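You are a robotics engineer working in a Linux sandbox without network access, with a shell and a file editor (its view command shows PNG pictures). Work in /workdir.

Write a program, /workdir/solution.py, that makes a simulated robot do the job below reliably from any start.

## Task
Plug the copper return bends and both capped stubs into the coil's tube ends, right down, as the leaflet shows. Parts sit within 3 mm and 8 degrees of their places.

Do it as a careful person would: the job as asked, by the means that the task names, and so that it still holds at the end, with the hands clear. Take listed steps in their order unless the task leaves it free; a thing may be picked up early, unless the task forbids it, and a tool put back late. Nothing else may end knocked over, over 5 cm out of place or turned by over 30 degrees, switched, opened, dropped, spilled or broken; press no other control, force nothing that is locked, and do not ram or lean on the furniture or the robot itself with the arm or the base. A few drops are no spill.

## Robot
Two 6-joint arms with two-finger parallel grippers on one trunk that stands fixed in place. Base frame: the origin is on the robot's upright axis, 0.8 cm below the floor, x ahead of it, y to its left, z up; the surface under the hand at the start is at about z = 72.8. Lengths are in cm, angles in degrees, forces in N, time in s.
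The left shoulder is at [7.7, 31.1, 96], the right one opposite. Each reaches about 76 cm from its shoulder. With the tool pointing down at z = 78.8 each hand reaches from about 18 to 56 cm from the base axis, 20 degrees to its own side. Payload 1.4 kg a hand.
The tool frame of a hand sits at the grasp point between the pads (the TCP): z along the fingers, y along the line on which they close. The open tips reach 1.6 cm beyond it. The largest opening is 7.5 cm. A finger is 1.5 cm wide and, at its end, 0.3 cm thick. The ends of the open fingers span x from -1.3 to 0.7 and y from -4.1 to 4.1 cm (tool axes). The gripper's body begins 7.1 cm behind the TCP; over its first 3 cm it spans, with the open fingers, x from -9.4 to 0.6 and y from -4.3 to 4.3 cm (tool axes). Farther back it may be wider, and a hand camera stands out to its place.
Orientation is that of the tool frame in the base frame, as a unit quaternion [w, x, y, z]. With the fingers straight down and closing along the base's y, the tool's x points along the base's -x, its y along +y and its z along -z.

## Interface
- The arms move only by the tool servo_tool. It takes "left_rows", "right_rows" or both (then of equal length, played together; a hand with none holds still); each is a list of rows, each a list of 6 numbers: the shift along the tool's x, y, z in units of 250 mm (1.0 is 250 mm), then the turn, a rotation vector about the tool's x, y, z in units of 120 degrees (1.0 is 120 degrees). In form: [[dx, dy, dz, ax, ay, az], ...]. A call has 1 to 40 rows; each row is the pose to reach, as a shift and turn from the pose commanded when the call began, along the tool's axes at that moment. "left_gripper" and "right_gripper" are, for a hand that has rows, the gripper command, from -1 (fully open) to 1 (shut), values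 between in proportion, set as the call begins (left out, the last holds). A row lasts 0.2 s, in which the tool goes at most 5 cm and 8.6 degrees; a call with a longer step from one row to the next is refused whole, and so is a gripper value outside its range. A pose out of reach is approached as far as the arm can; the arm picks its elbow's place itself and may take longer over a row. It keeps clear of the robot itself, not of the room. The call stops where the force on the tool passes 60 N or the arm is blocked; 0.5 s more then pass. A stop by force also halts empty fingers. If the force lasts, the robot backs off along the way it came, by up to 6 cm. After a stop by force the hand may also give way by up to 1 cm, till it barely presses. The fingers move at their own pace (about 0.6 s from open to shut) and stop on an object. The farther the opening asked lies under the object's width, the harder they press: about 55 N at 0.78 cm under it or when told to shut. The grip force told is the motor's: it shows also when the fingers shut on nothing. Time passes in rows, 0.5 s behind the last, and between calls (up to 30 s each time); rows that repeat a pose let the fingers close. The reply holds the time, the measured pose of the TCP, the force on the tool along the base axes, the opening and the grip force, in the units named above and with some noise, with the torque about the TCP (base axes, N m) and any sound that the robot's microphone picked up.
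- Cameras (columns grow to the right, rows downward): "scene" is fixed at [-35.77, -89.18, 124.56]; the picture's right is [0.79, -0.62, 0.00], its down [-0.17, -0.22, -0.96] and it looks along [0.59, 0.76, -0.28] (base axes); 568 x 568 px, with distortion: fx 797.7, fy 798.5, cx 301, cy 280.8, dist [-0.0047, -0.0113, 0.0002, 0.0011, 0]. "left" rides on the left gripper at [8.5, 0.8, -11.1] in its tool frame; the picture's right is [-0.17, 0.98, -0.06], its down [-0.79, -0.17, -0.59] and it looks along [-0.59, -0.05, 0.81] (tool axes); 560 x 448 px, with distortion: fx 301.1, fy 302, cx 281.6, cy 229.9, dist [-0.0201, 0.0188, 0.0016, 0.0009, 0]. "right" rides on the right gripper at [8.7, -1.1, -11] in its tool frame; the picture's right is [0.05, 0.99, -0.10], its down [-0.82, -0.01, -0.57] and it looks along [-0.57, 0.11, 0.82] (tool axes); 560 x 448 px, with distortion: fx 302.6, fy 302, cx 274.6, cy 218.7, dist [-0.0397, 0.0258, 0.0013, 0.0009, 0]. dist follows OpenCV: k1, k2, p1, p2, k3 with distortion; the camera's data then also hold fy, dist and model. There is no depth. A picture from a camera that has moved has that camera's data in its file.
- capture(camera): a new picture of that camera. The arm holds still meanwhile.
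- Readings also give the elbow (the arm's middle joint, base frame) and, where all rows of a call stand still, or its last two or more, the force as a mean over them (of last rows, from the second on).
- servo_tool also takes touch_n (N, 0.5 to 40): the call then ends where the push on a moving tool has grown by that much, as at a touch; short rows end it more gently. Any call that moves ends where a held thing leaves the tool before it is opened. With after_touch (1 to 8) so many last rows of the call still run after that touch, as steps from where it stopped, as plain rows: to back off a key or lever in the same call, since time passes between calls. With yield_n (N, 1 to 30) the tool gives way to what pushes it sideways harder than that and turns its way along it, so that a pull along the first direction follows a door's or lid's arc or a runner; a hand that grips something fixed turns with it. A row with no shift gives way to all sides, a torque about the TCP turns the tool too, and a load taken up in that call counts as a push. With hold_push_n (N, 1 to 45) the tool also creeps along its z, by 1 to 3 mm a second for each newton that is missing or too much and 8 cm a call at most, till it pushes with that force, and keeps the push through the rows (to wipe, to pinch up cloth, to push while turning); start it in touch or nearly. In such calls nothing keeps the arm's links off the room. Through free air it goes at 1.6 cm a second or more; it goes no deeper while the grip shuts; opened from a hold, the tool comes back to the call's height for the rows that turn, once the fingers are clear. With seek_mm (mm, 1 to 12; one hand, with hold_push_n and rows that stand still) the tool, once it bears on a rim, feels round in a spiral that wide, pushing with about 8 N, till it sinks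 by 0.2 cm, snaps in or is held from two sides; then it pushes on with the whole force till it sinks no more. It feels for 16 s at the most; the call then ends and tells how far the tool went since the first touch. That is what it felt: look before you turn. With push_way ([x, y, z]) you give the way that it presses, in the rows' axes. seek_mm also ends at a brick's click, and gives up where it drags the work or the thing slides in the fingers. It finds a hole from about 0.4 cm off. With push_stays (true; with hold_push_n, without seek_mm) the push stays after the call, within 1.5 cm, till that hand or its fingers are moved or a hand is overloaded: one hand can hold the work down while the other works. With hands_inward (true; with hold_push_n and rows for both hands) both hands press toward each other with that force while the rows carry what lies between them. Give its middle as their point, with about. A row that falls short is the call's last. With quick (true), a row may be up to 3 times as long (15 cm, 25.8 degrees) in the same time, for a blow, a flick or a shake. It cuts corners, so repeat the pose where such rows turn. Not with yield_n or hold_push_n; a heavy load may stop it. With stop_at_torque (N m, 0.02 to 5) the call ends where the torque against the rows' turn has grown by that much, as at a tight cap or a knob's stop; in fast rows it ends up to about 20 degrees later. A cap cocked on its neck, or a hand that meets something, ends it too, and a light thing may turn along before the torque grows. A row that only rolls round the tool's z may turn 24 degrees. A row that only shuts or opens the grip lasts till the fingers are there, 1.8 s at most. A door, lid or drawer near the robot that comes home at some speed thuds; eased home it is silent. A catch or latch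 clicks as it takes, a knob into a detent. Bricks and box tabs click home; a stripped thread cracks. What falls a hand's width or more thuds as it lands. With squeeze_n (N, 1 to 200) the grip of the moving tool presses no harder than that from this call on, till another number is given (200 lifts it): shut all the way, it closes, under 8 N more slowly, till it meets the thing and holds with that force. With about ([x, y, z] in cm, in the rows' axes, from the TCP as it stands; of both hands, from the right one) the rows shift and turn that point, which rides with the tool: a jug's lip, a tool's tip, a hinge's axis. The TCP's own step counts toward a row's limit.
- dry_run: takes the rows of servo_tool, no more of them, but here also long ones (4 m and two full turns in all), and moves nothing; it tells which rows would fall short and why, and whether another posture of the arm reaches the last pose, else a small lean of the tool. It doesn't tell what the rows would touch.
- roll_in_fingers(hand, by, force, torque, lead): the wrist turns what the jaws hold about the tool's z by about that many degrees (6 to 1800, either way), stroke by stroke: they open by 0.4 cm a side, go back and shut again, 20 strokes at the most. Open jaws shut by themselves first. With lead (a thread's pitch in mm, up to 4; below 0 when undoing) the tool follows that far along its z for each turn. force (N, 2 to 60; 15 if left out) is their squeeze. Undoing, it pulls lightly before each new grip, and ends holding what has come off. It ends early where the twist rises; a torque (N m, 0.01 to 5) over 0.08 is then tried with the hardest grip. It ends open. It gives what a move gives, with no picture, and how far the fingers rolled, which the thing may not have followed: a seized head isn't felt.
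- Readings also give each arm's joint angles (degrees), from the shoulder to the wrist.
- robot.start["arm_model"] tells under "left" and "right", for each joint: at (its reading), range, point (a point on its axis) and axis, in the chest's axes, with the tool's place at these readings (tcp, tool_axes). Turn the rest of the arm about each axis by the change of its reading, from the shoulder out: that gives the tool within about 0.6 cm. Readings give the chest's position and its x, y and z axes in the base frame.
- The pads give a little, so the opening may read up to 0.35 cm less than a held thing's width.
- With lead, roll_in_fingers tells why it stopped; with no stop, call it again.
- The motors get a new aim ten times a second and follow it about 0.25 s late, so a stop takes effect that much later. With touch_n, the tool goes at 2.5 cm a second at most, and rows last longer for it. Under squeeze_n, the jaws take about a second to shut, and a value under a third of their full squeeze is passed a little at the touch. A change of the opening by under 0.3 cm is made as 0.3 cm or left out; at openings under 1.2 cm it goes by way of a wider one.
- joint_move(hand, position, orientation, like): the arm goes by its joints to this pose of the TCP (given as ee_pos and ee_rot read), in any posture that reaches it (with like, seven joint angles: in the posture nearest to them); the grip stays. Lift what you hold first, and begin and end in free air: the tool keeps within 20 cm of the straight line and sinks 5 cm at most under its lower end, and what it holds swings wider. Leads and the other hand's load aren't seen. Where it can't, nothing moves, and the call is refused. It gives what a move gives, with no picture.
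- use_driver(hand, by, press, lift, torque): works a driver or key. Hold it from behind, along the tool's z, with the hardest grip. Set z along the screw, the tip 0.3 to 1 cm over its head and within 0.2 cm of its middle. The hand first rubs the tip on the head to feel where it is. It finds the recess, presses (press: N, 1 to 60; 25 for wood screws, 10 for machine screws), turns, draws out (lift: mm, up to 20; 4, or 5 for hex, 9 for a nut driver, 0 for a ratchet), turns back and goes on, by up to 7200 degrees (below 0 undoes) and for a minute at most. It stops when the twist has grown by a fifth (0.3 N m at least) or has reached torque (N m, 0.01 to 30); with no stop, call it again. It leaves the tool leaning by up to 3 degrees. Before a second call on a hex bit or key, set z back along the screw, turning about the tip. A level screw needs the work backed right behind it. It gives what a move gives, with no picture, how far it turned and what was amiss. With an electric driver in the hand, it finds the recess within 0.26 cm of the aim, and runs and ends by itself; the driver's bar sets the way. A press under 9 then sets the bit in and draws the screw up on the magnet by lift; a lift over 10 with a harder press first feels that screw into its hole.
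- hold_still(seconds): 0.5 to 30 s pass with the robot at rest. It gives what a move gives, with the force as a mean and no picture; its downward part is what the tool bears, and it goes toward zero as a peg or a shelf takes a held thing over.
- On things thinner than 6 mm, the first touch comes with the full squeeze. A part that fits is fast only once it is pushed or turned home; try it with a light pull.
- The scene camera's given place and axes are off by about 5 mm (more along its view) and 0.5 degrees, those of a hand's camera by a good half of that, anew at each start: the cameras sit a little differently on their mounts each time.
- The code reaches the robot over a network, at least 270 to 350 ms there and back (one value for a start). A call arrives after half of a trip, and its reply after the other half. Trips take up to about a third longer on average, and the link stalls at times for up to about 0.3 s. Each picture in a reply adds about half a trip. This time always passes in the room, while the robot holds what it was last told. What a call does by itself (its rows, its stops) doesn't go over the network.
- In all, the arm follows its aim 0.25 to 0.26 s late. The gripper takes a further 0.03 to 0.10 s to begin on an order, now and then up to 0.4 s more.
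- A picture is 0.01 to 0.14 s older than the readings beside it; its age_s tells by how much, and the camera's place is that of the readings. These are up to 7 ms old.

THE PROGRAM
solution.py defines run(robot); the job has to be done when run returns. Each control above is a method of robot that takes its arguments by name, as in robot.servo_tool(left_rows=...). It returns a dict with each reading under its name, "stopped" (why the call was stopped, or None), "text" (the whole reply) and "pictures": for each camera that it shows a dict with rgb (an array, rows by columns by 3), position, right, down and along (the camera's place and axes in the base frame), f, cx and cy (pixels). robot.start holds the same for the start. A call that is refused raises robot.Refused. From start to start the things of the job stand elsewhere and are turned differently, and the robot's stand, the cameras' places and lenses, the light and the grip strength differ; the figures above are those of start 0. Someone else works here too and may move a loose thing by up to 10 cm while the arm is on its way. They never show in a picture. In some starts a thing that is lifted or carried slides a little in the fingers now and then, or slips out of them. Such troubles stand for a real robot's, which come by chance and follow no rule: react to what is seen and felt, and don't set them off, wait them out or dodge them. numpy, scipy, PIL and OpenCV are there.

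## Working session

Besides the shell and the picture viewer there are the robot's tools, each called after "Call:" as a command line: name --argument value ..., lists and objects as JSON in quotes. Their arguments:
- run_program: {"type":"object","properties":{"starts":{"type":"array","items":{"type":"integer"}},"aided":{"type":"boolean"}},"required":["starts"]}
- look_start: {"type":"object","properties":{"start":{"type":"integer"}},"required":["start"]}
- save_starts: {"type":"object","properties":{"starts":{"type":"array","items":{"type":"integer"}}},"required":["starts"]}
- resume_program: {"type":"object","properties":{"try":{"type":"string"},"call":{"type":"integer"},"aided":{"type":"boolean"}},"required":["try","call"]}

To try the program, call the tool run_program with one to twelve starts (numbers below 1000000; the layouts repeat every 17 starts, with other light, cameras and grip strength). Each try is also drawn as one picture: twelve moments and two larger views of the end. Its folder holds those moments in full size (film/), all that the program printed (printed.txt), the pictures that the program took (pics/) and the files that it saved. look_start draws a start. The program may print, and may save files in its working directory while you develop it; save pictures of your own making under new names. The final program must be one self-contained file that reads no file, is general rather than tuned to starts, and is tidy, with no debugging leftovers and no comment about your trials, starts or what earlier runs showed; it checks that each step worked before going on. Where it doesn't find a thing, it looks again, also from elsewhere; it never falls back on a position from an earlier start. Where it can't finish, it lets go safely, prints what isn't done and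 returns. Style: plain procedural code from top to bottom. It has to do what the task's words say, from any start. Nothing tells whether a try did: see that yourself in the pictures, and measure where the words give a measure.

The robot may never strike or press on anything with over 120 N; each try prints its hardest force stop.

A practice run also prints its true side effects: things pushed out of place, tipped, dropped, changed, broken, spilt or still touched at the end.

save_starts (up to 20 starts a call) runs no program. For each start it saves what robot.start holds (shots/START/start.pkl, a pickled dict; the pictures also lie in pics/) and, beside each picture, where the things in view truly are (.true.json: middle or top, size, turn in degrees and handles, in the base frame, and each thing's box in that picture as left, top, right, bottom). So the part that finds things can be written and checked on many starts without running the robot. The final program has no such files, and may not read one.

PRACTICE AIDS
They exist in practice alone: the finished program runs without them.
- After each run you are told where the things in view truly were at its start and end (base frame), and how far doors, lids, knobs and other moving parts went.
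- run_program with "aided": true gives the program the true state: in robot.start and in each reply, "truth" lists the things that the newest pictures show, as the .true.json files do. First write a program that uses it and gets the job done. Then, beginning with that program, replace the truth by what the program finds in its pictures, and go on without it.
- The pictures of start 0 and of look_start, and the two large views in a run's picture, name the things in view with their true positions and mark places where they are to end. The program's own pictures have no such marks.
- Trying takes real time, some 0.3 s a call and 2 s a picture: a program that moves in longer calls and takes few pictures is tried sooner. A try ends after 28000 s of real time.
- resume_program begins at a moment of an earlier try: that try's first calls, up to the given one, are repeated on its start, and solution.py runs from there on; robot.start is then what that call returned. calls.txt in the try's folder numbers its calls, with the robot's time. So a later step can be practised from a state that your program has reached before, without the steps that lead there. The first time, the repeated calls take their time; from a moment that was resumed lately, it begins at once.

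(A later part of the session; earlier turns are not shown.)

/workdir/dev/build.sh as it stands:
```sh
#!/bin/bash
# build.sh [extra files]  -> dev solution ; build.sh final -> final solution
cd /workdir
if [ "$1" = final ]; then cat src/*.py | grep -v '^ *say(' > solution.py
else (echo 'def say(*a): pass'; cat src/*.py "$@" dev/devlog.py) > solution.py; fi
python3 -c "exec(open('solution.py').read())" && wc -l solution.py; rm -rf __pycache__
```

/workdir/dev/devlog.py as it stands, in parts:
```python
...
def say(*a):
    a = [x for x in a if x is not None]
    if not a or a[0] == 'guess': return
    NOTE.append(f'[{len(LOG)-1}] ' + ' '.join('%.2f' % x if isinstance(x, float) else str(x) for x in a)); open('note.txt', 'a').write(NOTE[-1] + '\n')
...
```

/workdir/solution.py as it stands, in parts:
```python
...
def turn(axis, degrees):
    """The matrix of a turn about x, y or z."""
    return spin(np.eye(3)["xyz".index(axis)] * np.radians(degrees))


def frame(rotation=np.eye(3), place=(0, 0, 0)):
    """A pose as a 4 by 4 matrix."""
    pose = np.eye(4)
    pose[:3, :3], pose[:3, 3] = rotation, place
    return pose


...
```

```bash
cd /workdir && grep -v '^ *say(' src/g_handle.py; grep -v '^ *say(' src/h_run.py
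```

```text
# ---------------------------------------------------------------- picking up and putting down

def set_loose(job, parts, changed):
    """Replaces the list of loose parts; the grips on those near the change have to be thought over."""
    job["loose"] = parts
    for part in parts:
        if norm(gap(part["pose"], changed["pose"])[:3]) < 14:
            part.pop("holds", None)


def let_go(arm, kind):
    """Takes the load off the arm, opens the fingers a little, draws them back and feels that no bend came along."""
    held, arm["held"] = arm["held"] or {}, None
    play(arm, [arm["joints"]] * 3, WIDTH[kind] + GAPE)
    if held.get("wedged"):              # the finger within the arc has to be pressed down out of it
        bow(arm, 3 * TOUCH)
        relax(arm)
    glide(arm, backed(tool_pose(arm), 4))
    if held.get("kind") == "bend":
        play(arm, [arm["command"]] * 4, 0)
        if arm["opening"] > 0.7:
            arm["held"] = dict(held, wedged=True)
            raise Setback("a bend stuck to a finger")
        play(arm, [arm["command"]] * 3, WIDTH[kind] + GAPE)


def sight_loose(job, arm, part, pose, width):
    """A loose part's pose, corrected across the line of sight by a new picture; None if it is not seen near there."""
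    view, kind, others = snap(arm), part["kind"], all_but(job, part)
    eye = view["camera"][:3, 3]
    ray = carry(pose, [0, 0, 2]) - eye
    nearer = [other for other in others if norm(carry(other["pose"], [0, 0, 2]) - eye) < norm(ray)]
    view["hand"] = np.maximum(view["hand"], cv2.dilate(cover(view, nearer), np.ones((17, 17), np.uint8)))
    if not showing([view], kind, pose):         # out of sight, so the grip has to tell
        return pose
    doubt = spread(width, 0.2)
    doubt[:3, :3] -= 0.998 * width ** 2 * np.outer(unit(ray), unit(ray))
    for tries, least in ((1, 0.7), (12, 0.45), (1, 0.45)):
        seen, share = sight_part([view], kind, pose, doubt, others, tries)
        if share > least and norm(seen[:3, 3] - part["pose"][:3, 3]) < 0.9:
            return seen
    return None


def approach(job, arm, part, pose, grip):
    """Brings the open fingers round a part, looking at it again and again on the way in; gives its pose as seen."""
    others, lying = obstacles(job, arm), abs(pose[2, 2]) < 0.35 and not on_coil(part)
    for distance in (10, 4, 1.8, 0):
        goal = reach(arm, backed(pose @ grip, distance), margin=3.0)
        if distance < 4:
            glide(arm, backed(pose @ grip, distance))
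        elif distance == 4 or (goal is not None and clearance(dict(arm, opening=3.5), goal, others) > 2):
            travel(arm, goal, others, WIDTH[part["kind"]] + GAPE)
        else:
            continue
        seen = sight_loose(job, arm, part, pose, 0.3 if distance > 3 else 0.15)
        if seen is not None:
            pose = seen
        elif distance > 3:
            raise Setback("a part is not where it was seen")
        if distance < (4 if lying else 1):
            weight = np.diag([1 if lying else 0.6, 1, 0.3, 1, 1, 2]) @ block_diag(*[(pose @ grip)[:3, :3].T] * 2)
            trim(arm, np.eye(4), backed(pose @ grip, distance), weight, 0.14, 3)
    if lying:                           # the fingertips have to reach the ground beside it
        bow(arm, TOUCH)
        play(arm, [arm["joints"]] * 3, WIDTH[part["kind"]] + 0.45)
        bow(arm, 1.4 * TOUCH)
    else:
        relax(arm)
    return pose


def pick(job, arm, part, pose, grip):
    """Takes a part, sees by the opening that it is held, and lifts it."""
    make_room(job, arm)
    part["doubt"] += 1                  # should this fail, the part has to be found afresh
    kind, pose, start = part["kind"], approach(job, arm, part, pose, grip), tool_pose(arm)
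    play(arm, [arm["command"]] * 4, 0)
    if abs(arm["opening"] - WIDTH[kind]) > 0.5:
        let_go(arm, kind)
        raise Setback("a grip missed its part")
    set_loose(job, [other for other in job["loose"] if other is not part], part)
    arm["held"], lifted = dict(kind=kind, pose=inv(grip)), raised(tool_pose(arm), LIFT)
    if pose[2, 2] > 0.5:
        pull(arm, start)
    glide(arm, lifted)


def spare_place(job, arm):
    """A free pose on the board for the held part, at best one from which it can be taken straight to its seat."""
    kind, others, options = arm["held"]["kind"], obstacles(job, arm), []
    steady = [pose for pose in rests(kind) if oddness(raised(pose, BOARD)) < 0.04]
    for trial in range(2500):
        if trial < 1000:
            like = alike(kind, steady[RANDOM.integers(len(steady)) * (kind == "bend" or trial % 2)])
            pose = like[RANDOM.integers(len(like))]
        elif len(options) < 3:          # the hand cannot set it down flat, so it may tip over the last bit
            tool = turn("z", RANDOM.uniform(0, 360)) @ turn("y", RANDOM.uniform(-30, 30)) @ DOWN
            pose = raised(resting(kind, tool @ arm["held"]["pose"][:3, :3]), trial / 1000 - 1)
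        else:
            break
        place = [*RANDOM.uniform((-13, -16), (-7, 16)), BOARD]
        part = dict(kind=kind, pose=moved(pose, place), doubt=int(trial >= 1000))
        balls = thing_balls([part])
        if cdist(balls[:, :3], others[:, :3]).min() > 3 and -13 < balls[:, 0].min() and balls[:, 0].max() < -6.5:
            cost = strain(arm, part["pose"] @ inv(arm["held"]["pose"]), kind, others, LIFT, tight=True)
            options += [(cost + 100 * oddness(part["pose"]) + abs(balls[:, 0].mean() + 9), part)] * bool(cost < np.inf)
    if not options:
        raise Setback("there is no place to put the part down")
    seat = seat_holds(job, open_seats(job)[0])
    options = sorted(options, key=lambda option: option[0])[:40:4]
    return min(options, key=lambda option: option[0] + min(60, (pick_holds(job, option[1]) + seat).min()))[1]


def lift_off(arm):
    """Takes the held part straight up from the tube ends, if it is down there."""
    x, y, z = held_pose(arm)[:3, 3]
    if abs(x) < 5 and abs(y) < 17 and z < HOVER - SEAT - 1:
        lifted = raised(tool_pose(arm), HOVER - SEAT - z)
        if z < 0:
            pull(arm, tool_pose(arm))
        glide(arm, lifted)


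def put_down(job, arm):
    """Sets the held part down on the board."""
    lift_off(arm)
    make_room(job, arm)
    part = spare_place(job, arm)
    tool = part["pose"] @ inv(arm["held"]["pose"])
    travel(arm, reach(arm, raised(tool, LIFT), margin=2.4), obstacles(job, arm))
    glide(arm, raised(tool, 0.15))
    bow(arm, TOUCH)
    relax(arm)
    set_loose(job, job["loose"] + [part], part)
    let_go(arm, part["kind"])


# ---------------------------------------------------------------- plugging in

def two_views(job, things):
    """A picture from each hand, located by the tube ends in it; one that shows too few of them counts for less."""
    views = [snap(arm) for arm in job["arms"]]
    for arm, view in zip(job["arms"], views):
        masked = dict(view, hand=with_partner(arm, view))
        seen = sight_coil(arm, masked, things)
        view["camera"], view["slack"] = masked["camera"], 0 if seen else 4
    return [dict(view, hand=with_partner(arm, view)) for arm, view in zip(job["arms"], views)]


def sight_held(job, arm, anew=False):
    """Measures how the part sits in the fingers, anew or from how it sat before; tells whether it was made out."""
    kind, seated, axes = arm["held"]["kind"], job["seated"], block_diag(*[tool_pose(arm)[:3, :3]] * 2)
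    views = two_views(job, seated + [dict(kind=kind, pose=held_pose(arm))])
    doubt = axes @ spread((0.5, 0.2, 0.5), (5, 10, 5)) @ axes.T if anew else spread(0.1, 1.5)
    pose, share = sight_part(views, kind, held_pose(arm), doubt, seated, 24 if anew else 1)
    if anew and share < 0.7:
        pose, share = sight_part(views, kind, pose, spread(0.8, 30), seated, 80)
    made_out = share > (0.55 if anew else 0.3)
    if made_out:
        arm["held"]["pose"] = inv(tool_pose(arm)) @ pose
    return made_out


def seat_for(job, arm, seat):
    """That like pose of the seat which suits the grip as it is now; once over the seat, one that is little turned."""
    others, poses, now = thing_balls([CUPS] + all_but(job)), alike(seat["kind"], seat["pose"]), held_pose(arm)
    costs = [strain(arm, pose @ inv(arm["held"]["pose"]), seat["kind"], others, LIFT, tight=True)
             + 8 * norm(gap(pose, now)[3:]) * (now[2, 3] > 0) for pose in poses]
    if min(costs) == np.inf:
        raise Setback("the part sits badly in the fingers")
    return poses[np.argmin(costs)]


def hover(job, arm, seat):
    """Holds the part over its seat and measures it there, helped by the other hand's camera; gives its goal."""
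    goal, measured = seat_for(job, arm, seat), False
    for slope, swing in ((68, 0), (60, 20), (60, -20), (45, 30), (45, -30), (68, 0)):
        off, tool = gap(held_pose(arm), raised(goal, HOVER - 0.5)), goal @ inv(arm["held"]["pose"])
        above = [reach(arm, raised(tool, height), margin=2.4) for height in np.linspace(HOVER, LIFT, 3)]
        coming = [joints for joints in above + [reach(arm, backed(tool, back), margin=0) for back in (0, 4)]
                  if joints is not None]
        if norm(off[:3]) > 2.5 or norm(off[3:]) > 0.2:
            make_room(job, arm)
            travel(arm, coming[0], obstacles(job, arm))
        elif measured:
            return goal
        view = look_at(job, arm["partner"], goal[:3, 3] + [0, 0, 3], 0, slope, 25, swing, coming[-2:])
        measured = view and track_coil(job, arm["partner"], view) and sight_held(job, arm, anew=True)
        goal = seat_for(job, arm, seat)
    seat["holds"][int(arm["side"] == "right")] += 10            # this arm may block the view, so the other is to try
    raise Setback("the held part could not be measured")


def align(job, arm, goal):
    """Sets the part's ends on the line along which the shoulder will lower them onto the goal."""
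    for _ in range(4):
        sight_held(job, arm)
        rider = arm["held"]["pose"]
        x, y, z = point_jacobian(arm, rider[:3, 3])[:3, 1]
        weight = block_diag([[1, 0, -x / z], [0, 1, -y / z]], [0, 0, PITCH / 2 * (arm["held"]["kind"] == "bend")])
        if norm(weight @ gap(goal, held_pose(arm))) < 0.09:
            return
        trim(arm, rider, goal, weight, 0.055, 5)


def insert(job, arm, goal, nudge):
    """Lowers the part onto the tube ends and pushes it home; tells whether it went in."""
    glide(arm, raised(goal, SEAT + 0.9) @ inv(arm["held"]["pose"]))
    align(job, arm, moved(goal, [*nudge, SEAT]))
    bow(arm, (held_pose(arm)[2, 3] + 0.9) / -coil_jacobian(arm, arm["joints"])[2, 1], 5)
    for force in (0, 8, 14, 21, 30):
        if force:
            push(arm, force)
        sight_held(job, arm)
        off = gap(held_pose(arm), goal)
        if norm(off[:2]) > (0.25 if off[2] > SEAT - 0.3 else 0.7) or (force and off[2] > SEAT - 0.1):
            return False                # it stands beside the tube ends or on their rims
        if force and off[2] < 0.18:
            break
    return off[2] < 0.5


def filled(job, seat, views):
    """Whether the pictures show a part that sits right down in a seat."""
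    kind, things = seat["kind"], [other for other in job["seated"] if other is not seat]
    pose, share = sight_part(views, kind, seat["pose"], spread((0.05, 0.05, 0.3), 1.5), things, 6)
    return share > 0.65 and abs(pose[2, 3] + SEAT) < 0.3


def inspect(job):
    """Looks over the coil from both sides and notes anew which seats are filled; gives the pictures."""
    views = [view for arm in job["arms"] for view in coil_views(job, arm)]
    job["seated"] = [seat for seat in job["seated"] if filled(job, seat, views)]
    while open_seats(job) and filled(job, open_seats(job)[0], views):
        job["seated"].append(open_seats(job)[0])
    return views


def plug(job, arm, seat):
    """Plugs the held part in, lets go of it and sees that it stays."""
    for nudge in ((0, 0), (0, 0), (0.16, 0), (-0.16, 0), (0, 0.16), (0, -0.16)):
        if insert(job, arm, hover(job, arm, seat), nudge):
            break
        lift_off(arm)
    else:
        raise Setback("the part would not go in")
    job["seated"].append(seat)
    let_go(arm, seat["kind"])
    if not filled(job, seat, two_views(job, job["seated"])):
        raise Setback("a part may not sit in its place")


# ---------------------------------------------------------------- the job

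def take_stock(job, views, before):
    """Finds the loose parts: first those seen before, then those plainly at rest, then strays, then doubtful ones."""
    job["loose"] = find_again(views, before, job["seated"])
    for _ in range(2):
        job["loose"] += find_parts(views, all_but(job)) if missing(job) else []
    job["loose"] = [part for part in job["loose"] if part["doubt"] < 1.5 and sunk(part["kind"], part["pose"]) < 0.6]
    if missing(job):
        guesses = [guess for guess in guess_parts(views, all_but(job), BRUSHES + 9) if guess[1] in missing(job)]
        for _, kind, pose in thinned(guesses, 3, 6):
            job["loose"] += find_stray(views, kind, pose, all_but(job)) if kind in missing(job) else []
        job["loose"] += find_parts(views, all_but(job)) if missing(job) else []
    for arm in job["arms"]:             # the hands go near the brushes only for a part that has fallen there
        arm["fence"] = max([BRUSHES] + [part["pose"][0, 3] + 8 for part in job["loose"] if part["pose"][0, 3] > 5.5])


def survey(job):
    """Finds anew which seats are filled and where the loose parts lie, looking farther while some are missing."""
    overview, views, before = inspect(job), [], job["loose"]
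    for looks in (SIDE_VIEWS, WIDER_VIEWS):
        if not open_seats(job):
            return
        views += [view for arm in job["arms"][::-1] for view in scan(job, arm, looks)]
        take_stock(job, views, before)
        if not missing(job):
            return
    seat = open_seats(job)[0]
    job["loose"] += find_stray(overview, seat["kind"], raised(seat["pose"], 0.3), all_but(job))


def work(job, chance):
    """Goes on with the job from whatever state it is in."""
    for arm in job["arms"]:
        if arm["held"]:
            put_down(job, arm)
    survey(job)
    regrips = 0
    while open_seats(job):
        arm, part, pose, grip, direct = choose(job, chance)
        pick(job, arm, part, pose, grip)
        if direct:
            plug(job, arm, open_seats(job)[0])
            chance = regrips = 0
        else:
            put_down(job, arm)
            regrips += 1
        if regrips > 3:
            raise Setback("no grip was found that serves at the seat")
        if not direct and job["loose"][-1]["doubt"]:
            survey(job)
    inspect(job)
    if open_seats(job):
        raise Setback("a part does not sit in its place")


def finish(job):
    """Sets down what is still held and takes the hands clear."""
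    for _ in range(4):
        troubles = []
        for arm in sorted(job["arms"], key=lambda arm: not arm["held"]):
            try:
                if arm["held"]:
                    put_down(job, arm)
                park(job, arm)
            except Setback as trouble:
                troubles.append(f"The {arm['side']} hand is not clear: {trouble}.")
        if not troubles:
            return
    print(*troubles)


def run(robot):
    """Works until all parts are in; after a setback it looks round afresh and goes on."""
    left, right = make_arm(robot, "left"), make_arm(robot, "right")
    left["partner"], right["partner"] = right, left
    job = dict(arms=[left, right], loose=[], seated=[], seats=[seat_of(step) for step in STEPS])
    setbacks = []
    while len(setbacks) < 16 and setbacks.count(len(job["seated"])) < 6:
        try:
            work(job, 2 * max(0, setbacks.count(len(job["seated"])) - 0.5))
            break
        except (Setback, robot.Refused, np.linalg.LinAlgError) as trouble:
            print(f"Setback with {len(job['seated'])} parts in: {trouble}.")
            setbacks.append(len(job["seated"]))
    finish(job)
    for seat in open_seats(job):
        print(f"Not done: {NAMES[seat['kind']]} in tube ends {seat['holes']}.")
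    print(f"{len(job['seated'])} of {len(STEPS)} parts are in place.")
```

```bash
cd /workdir && grep -v '^ *say(' src/e_parts.py; grep -v '^ *say(' src/f_plan.py
```

```text
# ---------------------------------------------------------------- finding the loose parts

def unexplained(view, known):
    """A picture with the known things masked, and with only those tones that neither wood nor red paint can have."""
    tones = np.clip((view["tones"] - np.float32([0.6, 0.45, 0.15])) * 2.5, 0, 1)
    tones[view["red"], COPPER] = 0
    tones = cv2.GaussianBlur(cv2.morphologyEx(tones, cv2.MORPH_CLOSE, np.ones((7, 7), np.uint8)), (0, 0), 2)
    mask = cv2.dilate(cover(view, [CUPS, *known]), np.ones((3, 3), np.uint8))
    return dict(view, tones=tones, hand=np.maximum(view["hand"], mask))


def evidence(views, points):
    """How coppery, yellow and blue each point looks in the pictures that show it."""
    total, shown = np.zeros(points.shape), np.full(points.shape[:-1], 0.5)
    for view in views:
        pixels = project(view, view["camera"], points)
        visible = sample(1 - view["hand"], pixels) > 0.5
        visible[visible] = ~hidden(view["camera"][:3, 3], points[visible])
        total[visible] += sample(view["tones"], pixels[visible])
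        shown += visible
    return total / shown[..., None]


def probes(kind, rest):
    """Points in and round a part, each with a colour and with how much that colour there speaks for the part."""
    if kind == "bend":
        inside, around = ([(0, radius * np.cos(a), LEG + radius * np.sin(a)) for a in np.radians(angles)]
                          for radius, angles in ((PITCH / 2, (90, 8, 35, 62, 118, 145, 172)), (3.6, (0, 35, 145, 180))))
        inside += [(0, y, 0.45) for y in (-PITCH / 2, PITCH / 2) if rest[2, 2] < 0.5]
        return np.array([(*p, COPPER, 1 / len(inside)) for p in inside] + [(*p, COPPER, -0.17) for p in around])
    cap = PROFILES[kind][-1][4]
    return np.array([(0, 0, 6.3, cap, 0.7)] + [(0, 0, z, COPPER, 0.15) for z in (1.8, 2.8, 3.8)] +
                    [(*point, cap, -0.1) for point in ring(np.array([0, 0, 6.3]), [0, 0, 1], 1.9, 6)[0]])


def resting(kind, rotation):
    """The pose of a part so turned whose lowest point is on the level 0."""
    return frame(rotation, (0, 0, -(SHAPES[kind]["hulls"] @ rotation[2]).min()))


def rests(kind):
    """The poses in which a part may stand or lie on the level 0, flat or across an edge."""
    leans = [(0, 0), (0, 90), (14, 0), (0, 78), (0, 102), (12, 90), (-12, 90)] if kind == "bend" else [(0, 0), (0, 85)]
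    return [resting(kind, turn("z", yaw) @ turn("x", x) @ turn("y", y)) for x, y in leans
            for yaw in range(0, 360 if x or y else 180 if kind == "bend" else 1, 12)]


def oddness(pose):
    """A small penalty for standing on top of a rack, for lying and for leaning."""
    return 0.05 * (pose[2, 3] > RACK - 0.2) + 0.03 * (pose[2, 2] < 0.5) + 0.05 * (np.abs(pose[2, :3]).max() < 0.995)


def guess_parts(views, known, far=BRUSHES + 2):
    """Scores, kinds and poses of further parts that the colours suggest, the likeliest first."""
    cell, guesses, views = 0.3, [], [unexplained(view, known) for view in views]
    grid = np.stack(np.meshgrid(*map(np.arange, (-21, -48, BENCH), (far, 48, RACK + 7), [cell] * 3), indexing="ij"), -1)
    colours = np.concatenate([evidence(views, slab) for slab in np.array_split(grid, 6)])
    colours = np.pad(colours, [(0, 20), (0, 20), (0, 20), (0, 0)])
    for kind in GRIP_HEIGHT:
        searched = (grid[:, :, 0, 0] > BENCH_EDGE) | (kind == "blue")   # the edge is red, and the floor's line yellow
        for rest, level in product(rests(kind), LEVELS):
            probe = probes(kind, rest)
            pose, colour = moved(rest, [*-carry(rest, probe[0, :3])[:2], level]), np.int32(probe[:, 3])
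            x, y, z = np.int32(np.round((carry(pose, probe[:, :3]) - [0, 0, BENCH]) / cell)).T
            i, j = np.nonzero((colours[:-20, :-20, z[0], colour[0]] > 0.4) & searched)
            scores = colours[i[:, None] + x, j[:, None] + y, z, colour] @ probe[:, 4] - oddness(pose)
            guesses += [(scores[k], kind, moved(pose, [*grid[i[k], j[k], 0, :2], 0]))
                        for k in np.flatnonzero(scores > 0.33)]
    return sorted(guesses, key=lambda guess: -guess[0])


def thinned(guesses, per_place, most):
    """The best guesses that differ from each other, with only so many for one place."""
    middles, kept = np.full((1, 3), 99.0), []
    for score, kind, pose in guesses:
        middle = carry(pose, [0, 0, 1.2 if kind == "bend" else 6.3])
        apart = norm(middles - middle, axis=1)
        if len(kept) < most and apart.min() > 0.65 and (apart < 2.5).sum() < per_place:
            middles = np.vstack([middles, middle])
            kept.append((score, kind, pose))
    return kept


def showing(views, kind, pose):
    """The pictures in which a part in this pose would be seen."""
    return [view for view in views if len(silhouette(view, kind, inv(pose) @ view["camera"], 0)[0]) >= 16]


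def ground(points, boxes, margin):
    """The height of the ground under each point, with the boxes widened by a margin."""
    inside = (points[:, None, :2] > boxes[:, 0, :2] - margin) & (points[:, None, :2] < boxes[:, 1, :2] + margin)
    return np.where(inside.all(2), boxes[:, 1, 2], BENCH).max(1)


def heights_over_ground(kind, pose, margin):
    """How high each point of a part is over the ground.  Upright parts stand in the racks' holes, on the board."""
    points = carry(pose, SHAPES[kind]["hulls"].reshape(-1, 3))
    return points[:, 2] - ground(points, BOXES[2:4 if pose[2, 2] > 0.92 else None], margin)


def sunk(kind, pose):
    """How deep a part in this pose would reach into the ground."""
    return max(0, -heights_over_ground(kind, pose, -0.45).min())


def unrest(kind, pose):
    """How far a part in this pose would be sunk, or either half of it would float."""
    heights, y = heights_over_ground(kind, pose, 0.35), SHAPES[kind]["hulls"][..., 1].ravel()
    return max(sunk(kind, pose), heights[y > 0].min(), heights[y < 0].min())


def clashes(kind, pose, things):
    """Whether a part in this pose would reach deep into other things."""
    balls, others = thing_balls([dict(kind=kind, pose=pose)]), thing_balls(things)
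    return (cdist(balls[:, :3], others[:, :3]) < balls[:, 3:] + others[:, 3] - 0.65).any()


def fit_resting(views, kind, pose, things):
    """Fits a part without changing its lean and sets it on the ground; gives its pose and a mark."""
    pose = sight_part(views, kind, pose, spread(0.4, (0.02, 0.02, 5)), things, slack=2.5)[0]
    drops = np.array(LEVELS) - carry(pose, SHAPES[kind]["hulls"])[..., 2].min()
    cost, drop = min((0.2 * abs(drop) + 0.19 * unrest(kind, raised(pose, drop)), drop) for drop in drops)
    sliding = spread((0.3, 0.3, 0.002), (0.02, 0.02, 4))
    pose, share = sight_part(views, kind, raised(pose, drop), sliding, things, slack=2.5)
    return pose, share - 0.7 * cost - oddness(pose)


def find_parts(views, known):
    """The parts that the pictures show at rest on the ground, besides the known ones."""
    fitted, found = [], []
    for score, kind, pose in thinned(guess_parts(views, known), 5, 160):
        seeing = showing(views, kind, pose)
        pose, mark = fit_resting(seeing, kind, pose, known) if len(seeing) > 1 else (pose, 0)
        if mark > 0.55:
            fitted.append((mark + 0.6 * score + (kind != "bend"), kind, pose, seeing))
    for _, kind, pose, seeing in sorted(fitted, key=lambda entry: -entry[0]):
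        things = known + found
        own = np.array([cover(view, [dict(kind=kind, pose=pose)]) for view in seeing])
        taken = own * [cover(view, things) for view in seeing]
        if taken.sum() < 0.4 * own.sum() and not clashes(kind, pose, things):
            leans = [(0, 0), (14, 0), (-14, 0)] if pose[2, 2] > 0.5 else [(0, 0), (0, 12), (0, -12)]
            trials = [pose @ frame(place=(0, 0, LEG)) @ frame(turn("x", x) @ turn("y", y)) @ frame(place=(0, 0, -LEG))
                      for x, y in leans[:3 if kind == "bend" else 1]]
            pose, mark = max((fit_resting(seeing, kind, trial, things) for trial in trials), key=lambda pair: pair[1])
            found.append(dict(kind=kind, pose=pose, doubt=30 * max(0, 0.7 - mark)))
    return found


def find_again(views, parts, seated):
    """Those parts that were seen for sure before and are still there; one now half hidden keeps its former pose."""
    found = []
    for part in parts:
        kind, pose, things = part["kind"], part["pose"], [other for other in parts + seated if other is not part]
        seeing = showing(views, kind, pose)
        if len(seeing) > 1 and not part["doubt"]:
            anew, mark = fit_resting(seeing, kind, pose, things)
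            if mark > 0.75 or sight_part(seeing, kind, pose, spread(0.02, 0.2), things, slack=1.5)[1] > 0.45:
                found.append(dict(kind=kind, pose=anew if mark > 0.75 else pose, doubt=0))
    return found


def find_stray(views, kind, pose, known):
    """The part that lies or leans in any way near a pose, as a list of one or none."""
    views = showing(views, kind, pose)[:10]
    if len(views) < 2:
        return []
    pose = sight_part(views, kind, pose, spread((1.5, 1.8, 0.8), 50), known, 160, slack=1.5)[0]
    pose, share = sight_part(views, kind, pose, spread(0.3, 8), known, 12, slack=1.5)
    toward = sum(unit(view["camera"][:3, 3] - pose[:3, 3]) for view in views)
    afloat = max(0, heights_over_ground(kind, pose, 0.35).min())
    if afloat < 1:                      # the ground tells its distance better than the pictures do
        pose = moved(pose, toward / toward[2] * (sunk(kind, pose) - afloat))
    part = dict(kind=kind, pose=pose, doubt=0.1)
    own, rest = np.array([cover(view, [part]) > 0 for view in views]), [unexplained(view, known) for view in views]
    bare = own & [view["hand"] == 0 for view in rest]
    coloured = (bare & [view["tones"].max(2) > 0.2 for view in rest]).sum() / max(bare.sum(), 0.4 * own.sum(), 1)
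    possible = (pose[0, 3] > BENCH_EDGE or kind == "blue") and not clashes(kind, pose, known)
    return [part] if share > 0.56 and coloured > 0.3 and possible else []


def missing(job):
    """The kinds of which the job needs more parts than are known."""
    known, needed = [thing["kind"] for thing in all_but(job)], [kind for kind, _ in STEPS]
    return {kind for kind in needed if known.count(kind) < needed.count(kind)}


# ---------------------------------------------------------------- choosing parts and grips

def make_grip(kind, pitch, inset, cost, roll=0, along=0):
    """The tool's pose in the part's frame.

    The tool is pitched about its closing line, rolled about the tube and led along the arc by these angles;
    the part lies by inset behind the fingertips.
    """
    rotation, centre = turn("y", roll) @ turn("z", 90) @ DOWN @ turn("y", -pitch), frame(place=(0, 0, LEG))
    contact = FINGER[2] * [1, 0, 1] - inset * np.array([0.55, 0, 0.83])
    on_top = frame(rotation, [0, 0, GRIP_HEIGHT[kind]] - rotation @ contact)
    grip = dict(pose=centre @ frame(turn("x", along)) @ inv(centre) @ on_top, cost=cost)
    return grip


def bend_grips():
    """Grips on the top of a standing bend, and grips from the side for one that lies."""
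    grips = []
    for pitch, sign in product(range(-18, 58, 15), (1, -1)):
        slant, cost = np.cos(np.radians(pitch - 33)), ((pitch - 12) / 30) ** 2
        grips += [make_grip("bend", pitch, (1.35 - roll / 160) / slant, cost + roll / 25, sign * roll)
                  for roll in (0, 24, 36, 48, 60, 75)[sign < 0:]]
        cost += 4 * (pitch < 10)
        grips += [make_grip("bend", pitch, depth / slant, cost + extra + abs(along) / 50, sign * roll, along)
                  for roll, depth, extra in ((90, 0.5, 4), (79, 0.35, 7)) for along in (0, 22, -22, 44, -44, 62, -62)]
    return grips


def stub_grips(kind):
    """Deep grips from above, shallow ones that reach farther, and grips from the side for a stub that lies."""
    kinds = ((range(-8, 70, 8), 1.45, 0), (range(16, 57, 8), 0.55, 3), ([72, 80, 88, 96, *range(-128, -70, 8)], 0.8, 0))
    return [make_grip(kind, pitch, inset, extra + min(((pitch - 16) / 30) ** 2, 6))
            for pitches, inset, extra in kinds for pitch in pitches]


GRIPS = dict(bend=bend_grips(), yellow=stub_grips("yellow"), blue=stub_grips("blue"))


def alike(kind, pose):
    """The poses in which a part looks the same."""
    return [pose @ frame(turn("z", angle)) for angle in range(0, 360, 180 if kind == "bend" else 15)]


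def seat_of(step):
    """The seat that a step of the leaflet fills, with the part's pose in it."""
    kind, holes = step
    along = HOLES[holes[0]] - HOLES[holes[-1]]
    return dict(kind=kind, holes=holes, pose=frame(turn("z", np.degrees(np.arctan2(-along[0], along[1]))),
                                                   HOLES[list(holes)].mean(0) - [0, 0, SEAT]))


def strain(arm, tool, kind, others, lift, tight=False):
    """How hard it is to hold a part with the tool there, to draw back from it and to lift it; inf if impossible.

    A plan keeps margins for the part's shifting in the fingers; once it is held, things may be tight.
    """
    if tool[2, 2] > (0.4 if tight else 0.1):
        return np.inf
    balls, room, postures = hand_balls(WIDTH[kind] + GAPE), np.inf, [None]
    for distance in (0, 1.5, 4):
        free = free_space(arm, placed_balls(backed(tool, distance), balls), others)
        room = min(room, (free - (0.04 if tight else 0.075) * norm(balls[:, :3], axis=1)).min() + 0.2 + 0.3 * tight)
        if room < 0:
            return np.inf
    for pose in (tool, backed(tool, 2 if tight else 4), raised(tool, lift)):
        joints = reach(arm, pose, postures[-1], 2.5 if tight else 6)
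        if joints is None or link_room(arm, joints, placed_balls(pose, balls), others) < (-0.1 if tight else 0.8):
            return np.inf
        postures.append(joints)
    inward = max(0, postures[1][0] * arm["axes"][0, 2] * -arm["sign"])
    sight = carry(tool, np.linspace(arm["mount"][:3, 3], (0, 0, 1), 14))
    blind = (cdist(sight, others[:, :3]) < others[:, 3] + 1.0).any()
    stiff = sum(reach(arm, frame(turn(axis, angle) @ tool[:3, :3], tool[:3, 3]), postures[1], 3) is None
                for axis, angle in product("xyz", (-10, 10)))
    limit = min(leeway(arm, joints) for joints in postures[1:])
    return 0.35 / (room + 0.15) + 25 / limit + inward ** 2 + 3 * blind + 1.5 * stiff


def holds(job, thing, round_it, lift):
    """The strain of each arm with each grip on a part or seat; tight grips count only where there are no others.

    It is noted on the thing, along with the like pose that suits each of them best.
    """
    kind, poses, others = thing["kind"], alike(thing["kind"], thing["pose"]), thing_balls([CUPS] + round_it)
    for tight in (False, True):
        if "holds" not in thing:
            table = np.array([[[strain(arm, pose @ grip["pose"], kind, others, lift, tight) for pose in poses]
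                               for grip in GRIPS[kind]] for arm in job["arms"]])
            if tight or table.min() < np.inf:
                thing["holds"], thing["likes"] = table.min(2) + 10 * tight, np.array(poses)[table.argmin(2)]
    return thing["holds"]


def pick_holds(job, part):
    """The cost of taking a loose part, for each arm and grip."""
    return holds(job, part, all_but(job, part), LIFT) + [grip["cost"] for grip in GRIPS[part["kind"]]]


def seat_holds(job, seat):
    """The cost of filling a seat after those before it, for each arm and grip."""
    return holds(job, seat, job["seats"][:STEPS.index((seat["kind"], seat["holes"]))] + job["seated"], HOVER)


def choose(job, chance):
    """The arm, the part, its like pose and the grip for the next seat, such that the later seats get parts too.

    Some chance varies the choice.  Also tells whether that grip serves at the seat or has to be changed on the way.
    """
    kind = open_seats(job)[0]["kind"]
    parts = [part for part in job["loose"] if part["kind"] == kind]
    parts = list(filter(on_coil, parts)) or parts
    if not parts:
        raise Setback("no part for the next place was found")
    picks = np.array([pick_holds(job, part) + part["doubt"] for part in parts])
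    picks += chance * RANDOM.random(picks.shape)
    seats = np.array([seat_holds(job, seat) for seat in open_seats(job) if seat["kind"] == kind])
    costs = picks + np.minimum(seats, 60)[:, None]
    best = np.minimum(costs.min((2, 3)), 100)
    best[0] += 1000 * (best[0] == 100)
    chosen = linear_sum_assignment(best[:len(parts)])[1][0]
    if best[0, chosen] > 100:
        raise Setback("no part can be gripped")
    side, grip = np.unravel_index(costs[0, chosen].argmin(), seats[0].shape)
    part = parts[chosen]
    return job["arms"][side], part, part["likes"][side, grip], GRIPS[kind][grip]["pose"], seats[0, side, grip] < 60
```

```bash
cd /workdir && sed -n '/^def fit(views/,/keeping clear/p' solution.py; grep -n -A3 "grip = dict" src/f_plan.py; grep -n "say(" src/*.py | cut -c1-200
```

```text
def fit(views, kind, cameras, doubt, others, widths, slack=0.01):
    """Lays a shape's silhouette on its edges; each picture may be off by some slack in pixels.

    cameras(x) gives each view's camera in the shape's frame for six unknowns x, whose covariance is doubt.
    Gives x, what the pictures tell of it, the share of the silhouette that was met and its length in points.
    """
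    firm = block_diag(inv(doubt), *[np.eye(2) / (slack + view["slack"]) ** 2 for view in views])
    x, shifts = np.zeros(len(firm)), np.eye(2 * len(views)).reshape(len(views), 2, -1)
    features = [(silhouette, find_edges), (braze_rings, find_rings)][:1 if kind == "cups" else 2]
    for width in widths:
        rows, nudged = [np.zeros((0, len(x) + 3))], [cameras(x[:6] + 1e-4 * e) for e in np.eye(6)]
        for (i, camera), (trace, find) in product(enumerate(cameras(x[:6])), features):
            view = views[i]
            points, pixels, normal, *colour = trace(view, kind, camera, others[i])
            if len(points) > 3:
                slope = np.array([((project(view, c[i], points) - pixels) * normal).sum(1) / 1e-4 for c in nudged]).T
                found = find(view, pixels + shifts[i] @ x[6:], normal, *colour, width)
                rows.append(np.c_[found, slope, normal @ shifts[i]])
        rows = np.vstack(rows)
        (miss, weight, contrast), slope, step, noise = rows[:, :3].T, rows[:, 3:], np.zeros_like(x), 0.3 * width
        for scale in (2, 1.4, 1):
            trust = weight / (1 + ((miss - slope @ step) / (noise * scale)) ** 2) / noise ** 2
            told = slope.T @ (slope * trust[:, None])
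            step = solve(told + firm, slope.T @ (trust * miss) - firm @ x)
        x = x + step
    met = np.maximum((weight > 0.15) & (np.abs(miss - slope @ step) < 1.0), 0.8 * contrast * (kind != "cups"))
    met = met[np.isfinite(met)]
    return x[:6], told[:6, :6], met.sum() / max(len(met), 16), len(met)


def swivel_to_cups(view):
    """The camera's pose after the small swivel that best puts copper on the tube ends and none between them."""
    middles = HOLES - [0, 0, 0.9]
    between = np.vstack([middles + [0, PITCH / 2, -0.5], middles * [2, 1, 1.6]])
    copper = np.clip(view["tones"][..., COPPER] * 2 - 0.5, 0, 1) * (1 - view["hand"])
    copper = cv2.GaussianBlur(copper, (0, 0), 3)
    swivels = product(np.arange(-4, 4.1, 0.5), repeat=2)
    cameras = [view["camera"] @ frame(turn("x", a) @ turn("y", b)) for a, b in swivels]
    return max(cameras, key=lambda c: sample(copper, project(view, c, middles)).mean()
               - sample(copper, project(view, c, between)).mean())


def slide_to_coil(view, things):
    """The camera's pose after that slide of the coil which best puts copper on its tubes and none round them."""
    middles = HOLES - [0, 0, 0.9]
    tubes = np.vstack([middles] + [carry(thing["pose"], [0, 0, APEX]) for thing in things])
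    around = np.vstack([middles + [0, PITCH / 2, -0.5], middles * [2, 1, 1.6], middles[[0, 7, 8, 15]] * [1, 1.27, 1]])
    around = around[sample(cover(view, [CUPS, *things]), project(view, view["camera"], around)) == 0]
    copper = (np.clip(view["tones"][..., COPPER] * 2 - 0.5, 0, 1) - 0.3) * (1 - view["hand"])
    copper, best = cv2.GaussianBlur(copper, (0, 0), 2.5), (-np.inf, None)
    shifts = np.mgrid[-11:11.1:0.44, -11:11.1:0.44, :1].reshape(3, -1).T
    for yaw in np.arange(-15, 15.1, 1.5):
        on, off = (sample(copper, project(view, view["camera"], points @ turn("z", -yaw) + shifts[:, None])).sum(1)
                   for points in (tubes, around))
        scores = on - 0.5 * off - 0.1 * norm(shifts, axis=1)
        best = max(best, (scores.max(), frame(turn("z", yaw), shifts[scores.argmax()])), key=lambda entry: entry[0])
    return inv(best[1]) @ view["camera"]


def sight_coil(arm, view, things=(), guess=None):
    """Corrects the tool's pose by the tube ends in view.  A guess stands in for an arm not yet calibrated."""
    mount, reckoned, doubt = camera_mount(arm), tool_at(arm, view["joints"], view["play"]), pose_doubt(arm)
    best = None
    for second_try in (False, True):
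        camera = swivel_to_cups(view) if second_try else view["camera"] if guess is None else guess
        start, trial = camera @ inv(mount), dict(view, camera=camera)
        x, told, share, count = fit([trial], "cups", lambda x: [moved(start, x) @ mount],
                                    3 * doubt + spread(0.15, 0.4) if guess is None and not second_try else spread(2, 5),
                                    [cover(trial, things)], (8, 5, 3, 2, 2))
        likely = guess is not None or norm(gap(moved(start, x), reckoned)[3:]) < np.radians(1.5 + count / 100)
        if likely and count >= 45 and share > (best["share"] if best else 0.55):
            best = dict(joints=view["joints"], play=view["play"], tool=moved(start, x), mount=mount, share=share,
                        count=count, weight=np.linalg.cholesky(inv(inv(told + inv(spread(2, 5))) * 3 + doubt)).T)
        if share > 0.75 or guess is not None:
            break
    if best:
        view["camera"], arm["fix"] = best["tool"] @ mount, gap(best["tool"], reckoned)
    return best


def search_coil(view):
    """Looks all over the picture for the pattern of tube ends; gives the camera's rough pose against it."""
    copper = np.clip(view["tones"][..., COPPER] * 2 - 0.5, 0, 1) * (1 - view["hand"])
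    cell, best = 0.25, (0, None, None, None)
    x, y = np.meshgrid(np.arange(-25, 25, cell), np.arange(-48, 48, cell), indexing="ij")
    for yaw in range(-24, 25, 3):
        plane = np.stack([x, y, np.full_like(x, -CUP_HEIGHT / 2)], -1) @ turn("z", yaw).T
        top = sample(copper, project(view, view["camera"], plane))
        spots = np.minimum(cv2.GaussianBlur(top, (0, 0), 1.8) - cv2.GaussianBlur(top, (0, 0), 6), 0.4)
        for size in np.arange(0.8, 1.25, 0.025):
            score = sum(spots[10 + i:i - 10, 70 + j:j - 70] for i, j in np.int32(np.round(HOLES[:, :2] * size / cell)))
            i, j = np.unravel_index(score.argmax(), score.shape)
            if score[i, j] > best[0]:
                best = (score[i, j], plane[i + 10, j + 70], yaw, size)
    score, place, yaw, size = best
    blobs = cv2.morphologyEx(np.uint8(copper > 0.5), cv2.MORPH_CLOSE, np.ones((3, 3), np.uint8))
    centres = np.array([(c.min(0) + c.max(0))[0] / 2 for c in
                        cv2.findContours(blobs, cv2.RETR_EXTERNAL, cv2.CHAIN_APPROX_NONE)[0] if len(c) > 18])
    if score < 3.5 or len(centres) < 6:
        return None
    eye = view["camera"][:3, 3]
    start = inv(frame(turn("z", yaw), eye + (place - eye) / size + [0, 0, CUP_HEIGHT / 2])) @ view["camera"]
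    x, middles, firm = np.zeros(6), HOLES - [0, 0, CUP_HEIGHT / 2], inv(spread(1.5, 2))
    for width in (7, 6, 5, 4, 3, 2, 2, 2):
        pixels, *nudged = [project(view, moved(np.eye(4), x + 1e-4 * e) @ start, middles)
                           for e in np.vstack([np.zeros(6), np.eye(6)])]
        miss = centres[norm(centres - pixels[:, None], axis=2).argmin(1)] - pixels
        trust = np.repeat((1 + (norm(miss, axis=1) / width) ** 2) ** -2.0, 2)
        slope = np.array([(p - pixels).ravel() / 1e-4 for p in nudged]).T
        x = x + solve(slope.T @ (slope * trust[:, None]) + firm, slope.T @ (trust * miss.ravel()) - firm @ x)
    return moved(np.eye(4), x) @ start


def sight_fingers(arm, views):
    """Finds how the camera truly sits on the hand from the fingers, which alone stay sharp in a mean of views."""
    view, told = views[0], arm["told_mount"]
    mean = np.float32(np.mean([v["rgb"] for v in views], 0))
    light = cv2.GaussianBlur(128 * (mean / 128) ** 2.2, (0, 0), 0.6)
    soft = cv2.GaussianBlur(np.log(mean + 10), (0, 0), 1.2)
    edge = []
    for sign in (-1, 1):
        corners = finger(view["opening"], sign)
        for a, b, count in zip(corners, corners[1:], (12, 10, 2, 6, 8)):
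            edge += [np.r_[a + t * (b - a), sign * (b - a)] for t in (np.arange(count) + 0.5) / count]
    points, along = np.array(edge)[:, :3], np.array(edge)[:, 3:]
    normal = unit(project(view, told, points + 0.01 * along) - project(view, told, points))[:, ::-1] * [-1, 1]
    shifts = np.mgrid[-0.9:0.91:0.09, -0.9:0.91:0.09, -1.6:1.21:0.2].reshape(3, -1).T
    pixels = project(view, told, points - (shifts @ told[:3, :3].T)[:, None])
    contrast = norm(sample(soft, pixels + 1.5 * normal) - sample(soft, pixels - 1.5 * normal), axis=2)
    x, firm = np.r_[shifts[np.minimum(contrast, 0.6).mean(1).argmax()], 0, 0, 0], inv(spread((0.3, 0.3, 0.5), 0.2))
    for width in (4, 3, 2, 2):
        pixels, *nudged = [project(view, told @ moved(np.eye(4), x + 1e-4 * e), points)
                           for e in np.vstack([np.zeros(6), np.eye(6)])]
        line = sample(light, pixels[:, None] + np.arange(-width - 1, width + 1.01, 0.5)[:, None] * normal[:, None])
        strength = norm(line[:, 2:] - line[:, :-2], axis=2)
        place, height = summit(strength, (strength / (line[:, 1:-1].mean(-1) + 10)).argmax(1))
        miss = place / 2 - width - 0.5
        trust = np.clip(height / 8, 0, 1) / (1 + (miss / (0.25 * width)) ** 2) / 0.7 ** 2
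        slope = np.array([((p - pixels) * normal).sum(1) / 1e-4 for p in nudged]).T
        x = x + solve(slope.T @ (slope * trust[:, None]) + firm, slope.T @ (trust * miss) - firm @ x)
    if np.median(np.abs(miss)) < 0.7:
        arm["mount"], arm["fingers_seen"] = told @ moved(np.eye(4), x), True


def colour_met(view, kind, pose, votes):
    """The solid angle in which a part in this pose lies on its colours, less that in which it does not."""
    shape = SHAPES[kind]
    hulls = project(view, inv(pose) @ view["camera"], shape["hulls"])
    return sum(votes[paint(np.zeros_like(view["hand"]), hulls[shape["colours"] == colour]) > 0, colour].sum()
               for colour in set(shape["colours"]) - {PLAIN}) / view["lens"][0] ** 2


def likely_steps(views, votes, kind, pose, doubt):
    """Many random steps from a pose about its grip point, those first that put the part best on its colours."""
    balls, centre = SHAPES[kind]["balls"], carry(pose, [0, 0, GRIP_HEIGHT[kind]])
    balls = balls[balls[:, 4] != PLAIN]
    steps = RANDOM.multivariate_normal(np.zeros(6), doubt, 4000) * RANDOM.uniform(0.5, 2, (4000, 1))
    points = (carry(pose, balls[:, :3]) - centre) @ Rotation.from_rotvec(-steps[:, 3:]).as_matrix()
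    met = sum(sample(cv2.GaussianBlur(vote, (0, 0), 0.35 * view["lens"][0] / norm(view["camera"][:3, 3] - centre)),
                     project(view, view["camera"], points + centre + steps[:, None, :3]))
              for view, vote in zip(views, votes))
    return steps[np.argsort(-met[:, np.arange(len(balls)), np.int32(balls[:, 4])].sum(1))]


def sight_part(views, kind, pose, doubt, things, tries=1, slack=0.3):
    """Fits a part's pose to pictures, from several starts if asked; gives it and the share of its outline met."""
    if pose[0, 3] > BRUSHES - 2:        # the paint brush has a red handle
        views = [without_red(view) for view in views]
    masks, pivot = [cover(view, [CUPS, *things]) for view in views], frame(place=(0, 0, GRIP_HEIGHT[kind]))

    def fit_from(guess, step):
        start = moved(guess @ pivot, step)
        x, _, share, _ = fit(views, kind, lambda x: [pivot @ inv(moved(start, x)) @ view["camera"] for view in views],
                             doubt, masks, (11, 7, 5, 3, 2, 2), slack)
        return moved(start, x) @ inv(pivot), share

    def mark(found):
        areas = [colour_met(view, kind, found[0], vote) * norm(gap(view["camera"], pose)[:3]) ** 2
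                 for view, vote in zip(views, votes)]
        return found[1] + 0.4 * np.mean(areas)

    best = fit_from(pose, np.zeros(6))
    if tries > 1:
        votes = [np.clip(3 * view["tones"] - 1.5, -1, 1) * (view["hand"] + mask == 0)[..., None]
                 for view, mask in zip(views, masks)]
        for step in likely_steps(views, votes, kind, pose, doubt)[:tries // 2]:
            again = fit_from(best[0], 0.6 * RANDOM.multivariate_normal(np.zeros(6), doubt))
            best = max(best, again, fit_from(pose, step), key=mark)
    return best


# ---------------------------------------------------------------- keeping clear
14:    grip = dict(pose=centre @ frame(turn("x", along)) @ inv(centre) @ on_top, cost=cost)
15-    say(grip.update(name=(roll, pitch, along, round(float(inset), 1))))
16-    return grip
17-
src/c_motion.py:226:    say("MISS" if norm(miss[:3]) > 1.5 else None, deg(miss) if norm(miss[:3]) > 1.5 else None)
src/c_motion.py:296:        say("    trim", np.degrees(change), np.degrees(arm["joints"] - calm))
src/c_motion.py:326:        say("pull", np.array([x, y, z]), force, arm["opening"])
src/d_survey.py:51:        say("drop", arm["side"], seen["share"], seen["count"], misses.argmax(), len(misses), misses.max())
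src/d_survey.py:95:    say("errors", arm["side"], len(arm["sightings"]), arm["errors"], arm["fingers_seen"], gap(arm["mount"], arm["told_mount"])[:3])
src/d_survey.py:109:    say("track", arm["side"], x, y, np.degrees(yaw), seen["share"], seen is slid)
src/d_survey.py:145:        say(view.update(side=arm["side"]))
src/e_parts.py:136:        say("guess", kind, score, carry(pose, [0, 0, 1.85]), mark)
src/e_parts.py:149:            say(found[-1].update(share=mark))
src/e_parts.py:163:                say(found[-1].update(share=mark))
src/e_parts.py:182:    say("stray", kind, pose[:3, 3], pose[:3, 2], share, float(coloured), clashes(kind, pose, known), keep("stray", kind, views[:4], pose), part.update(share=share))
src/f_plan.py:15:    say(grip.update(name=(roll, pitch, along, round(float(inset), 1))))
src/f_plan.py:128:    say("PLAN", len(job["seated"]), kind, job["arms"][side]["side"], part["pose"][:3, 3].round(), round(part["pose"][2, 2], 1), GRIPS[kind][grip]["name"], picks[chosen, side, grip] -
src/g_handle.py:42:        say("part", tries, deg(gap(seen, pose))[[0, 1, 2, 5]], share, keep("pick", kind, [view], seen))
src/g_handle.py:66:            say("  near", distance, deg(gap(inv(backed(pose @ grip, distance)) @ tool_pose(arm), np.eye(4)))[:3])
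src/g_handle.py:83:    say("grip", arm["opening"], deg(gap(inv(pose @ grip) @ tool_pose(arm), np.eye(4))))
src/g_handle.py:136:    say("PUT", part["pose"][:3, 3], part["pose"][2, 2])
src/g_handle.py:154:        say(view.update(seen=seen and (round(float(seen["share"]), 2), seen["count"])))
src/g_handle.py:166:    say("held", deg(gap(pose, held_pose(arm))), share, [v["seen"] for v in views], keep("held", kind, views, pose))
src/g_handle.py:210:        say("  off", weight @ gap(held_pose(arm), goal), deg(gap(held_pose(arm), goal))[2:5])
src/g_handle.py:226:        say("  push", force, deg(off), true_off(arm, goal))
src/g_handle.py:238:    say("  check", seat["holes"], share, deg(gap(pose, seat["pose"])), true_off(job["arms"][0], seat["pose"], kind), keep("check", kind, views, pose))
src/h_run.py:18:    say("FOUND", *[(p["kind"][0], p["pose"][:3, 3].round(1).tolist(), round(float(p["pose"][2, 2]), 2), round(float(p["share"]), 2)) for p in job["loose"]], keep_survey(job, views))
src/h_run.py:88:            say("SETBACK", trouble)
```

```bash
cd /workdir && python3 - <<'E'
p='src/f_plan.py'
s=open(p).read()
old='''    grip = dict(pose=centre @ frame(turn("x", along)) @ inv(centre) @ on_top, cost=cost)
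    say(grip.update(name=(roll, pitch, along, round(float(inset), 1))))
    return grip
'''
new='''    return dict(pose=centre @ frame(turn("x", along)) @ inv(centre) @ on_top, cost=cost)
'''
assert old in s
s=s.replace(old,new).replace('GRIPS[kind][grip]["name"]','grip')
open(p,'w').write(s)
E
dev/build.sh final && python3 -m py_compile solution.py && rm -rf __pycache__ && awk 'length>120' solution.py | wc -l; grep -c "say(\|\"name\"" solution.py; cp solution.py final_038.py; md5sum solution.py final_038.py
```

```text
1878 solution.py
0
0
98f89a589a727c06acd9a4242e424b81  solution.py
98f89a589a727c06acd9a4242e424b81  final_038.py
```

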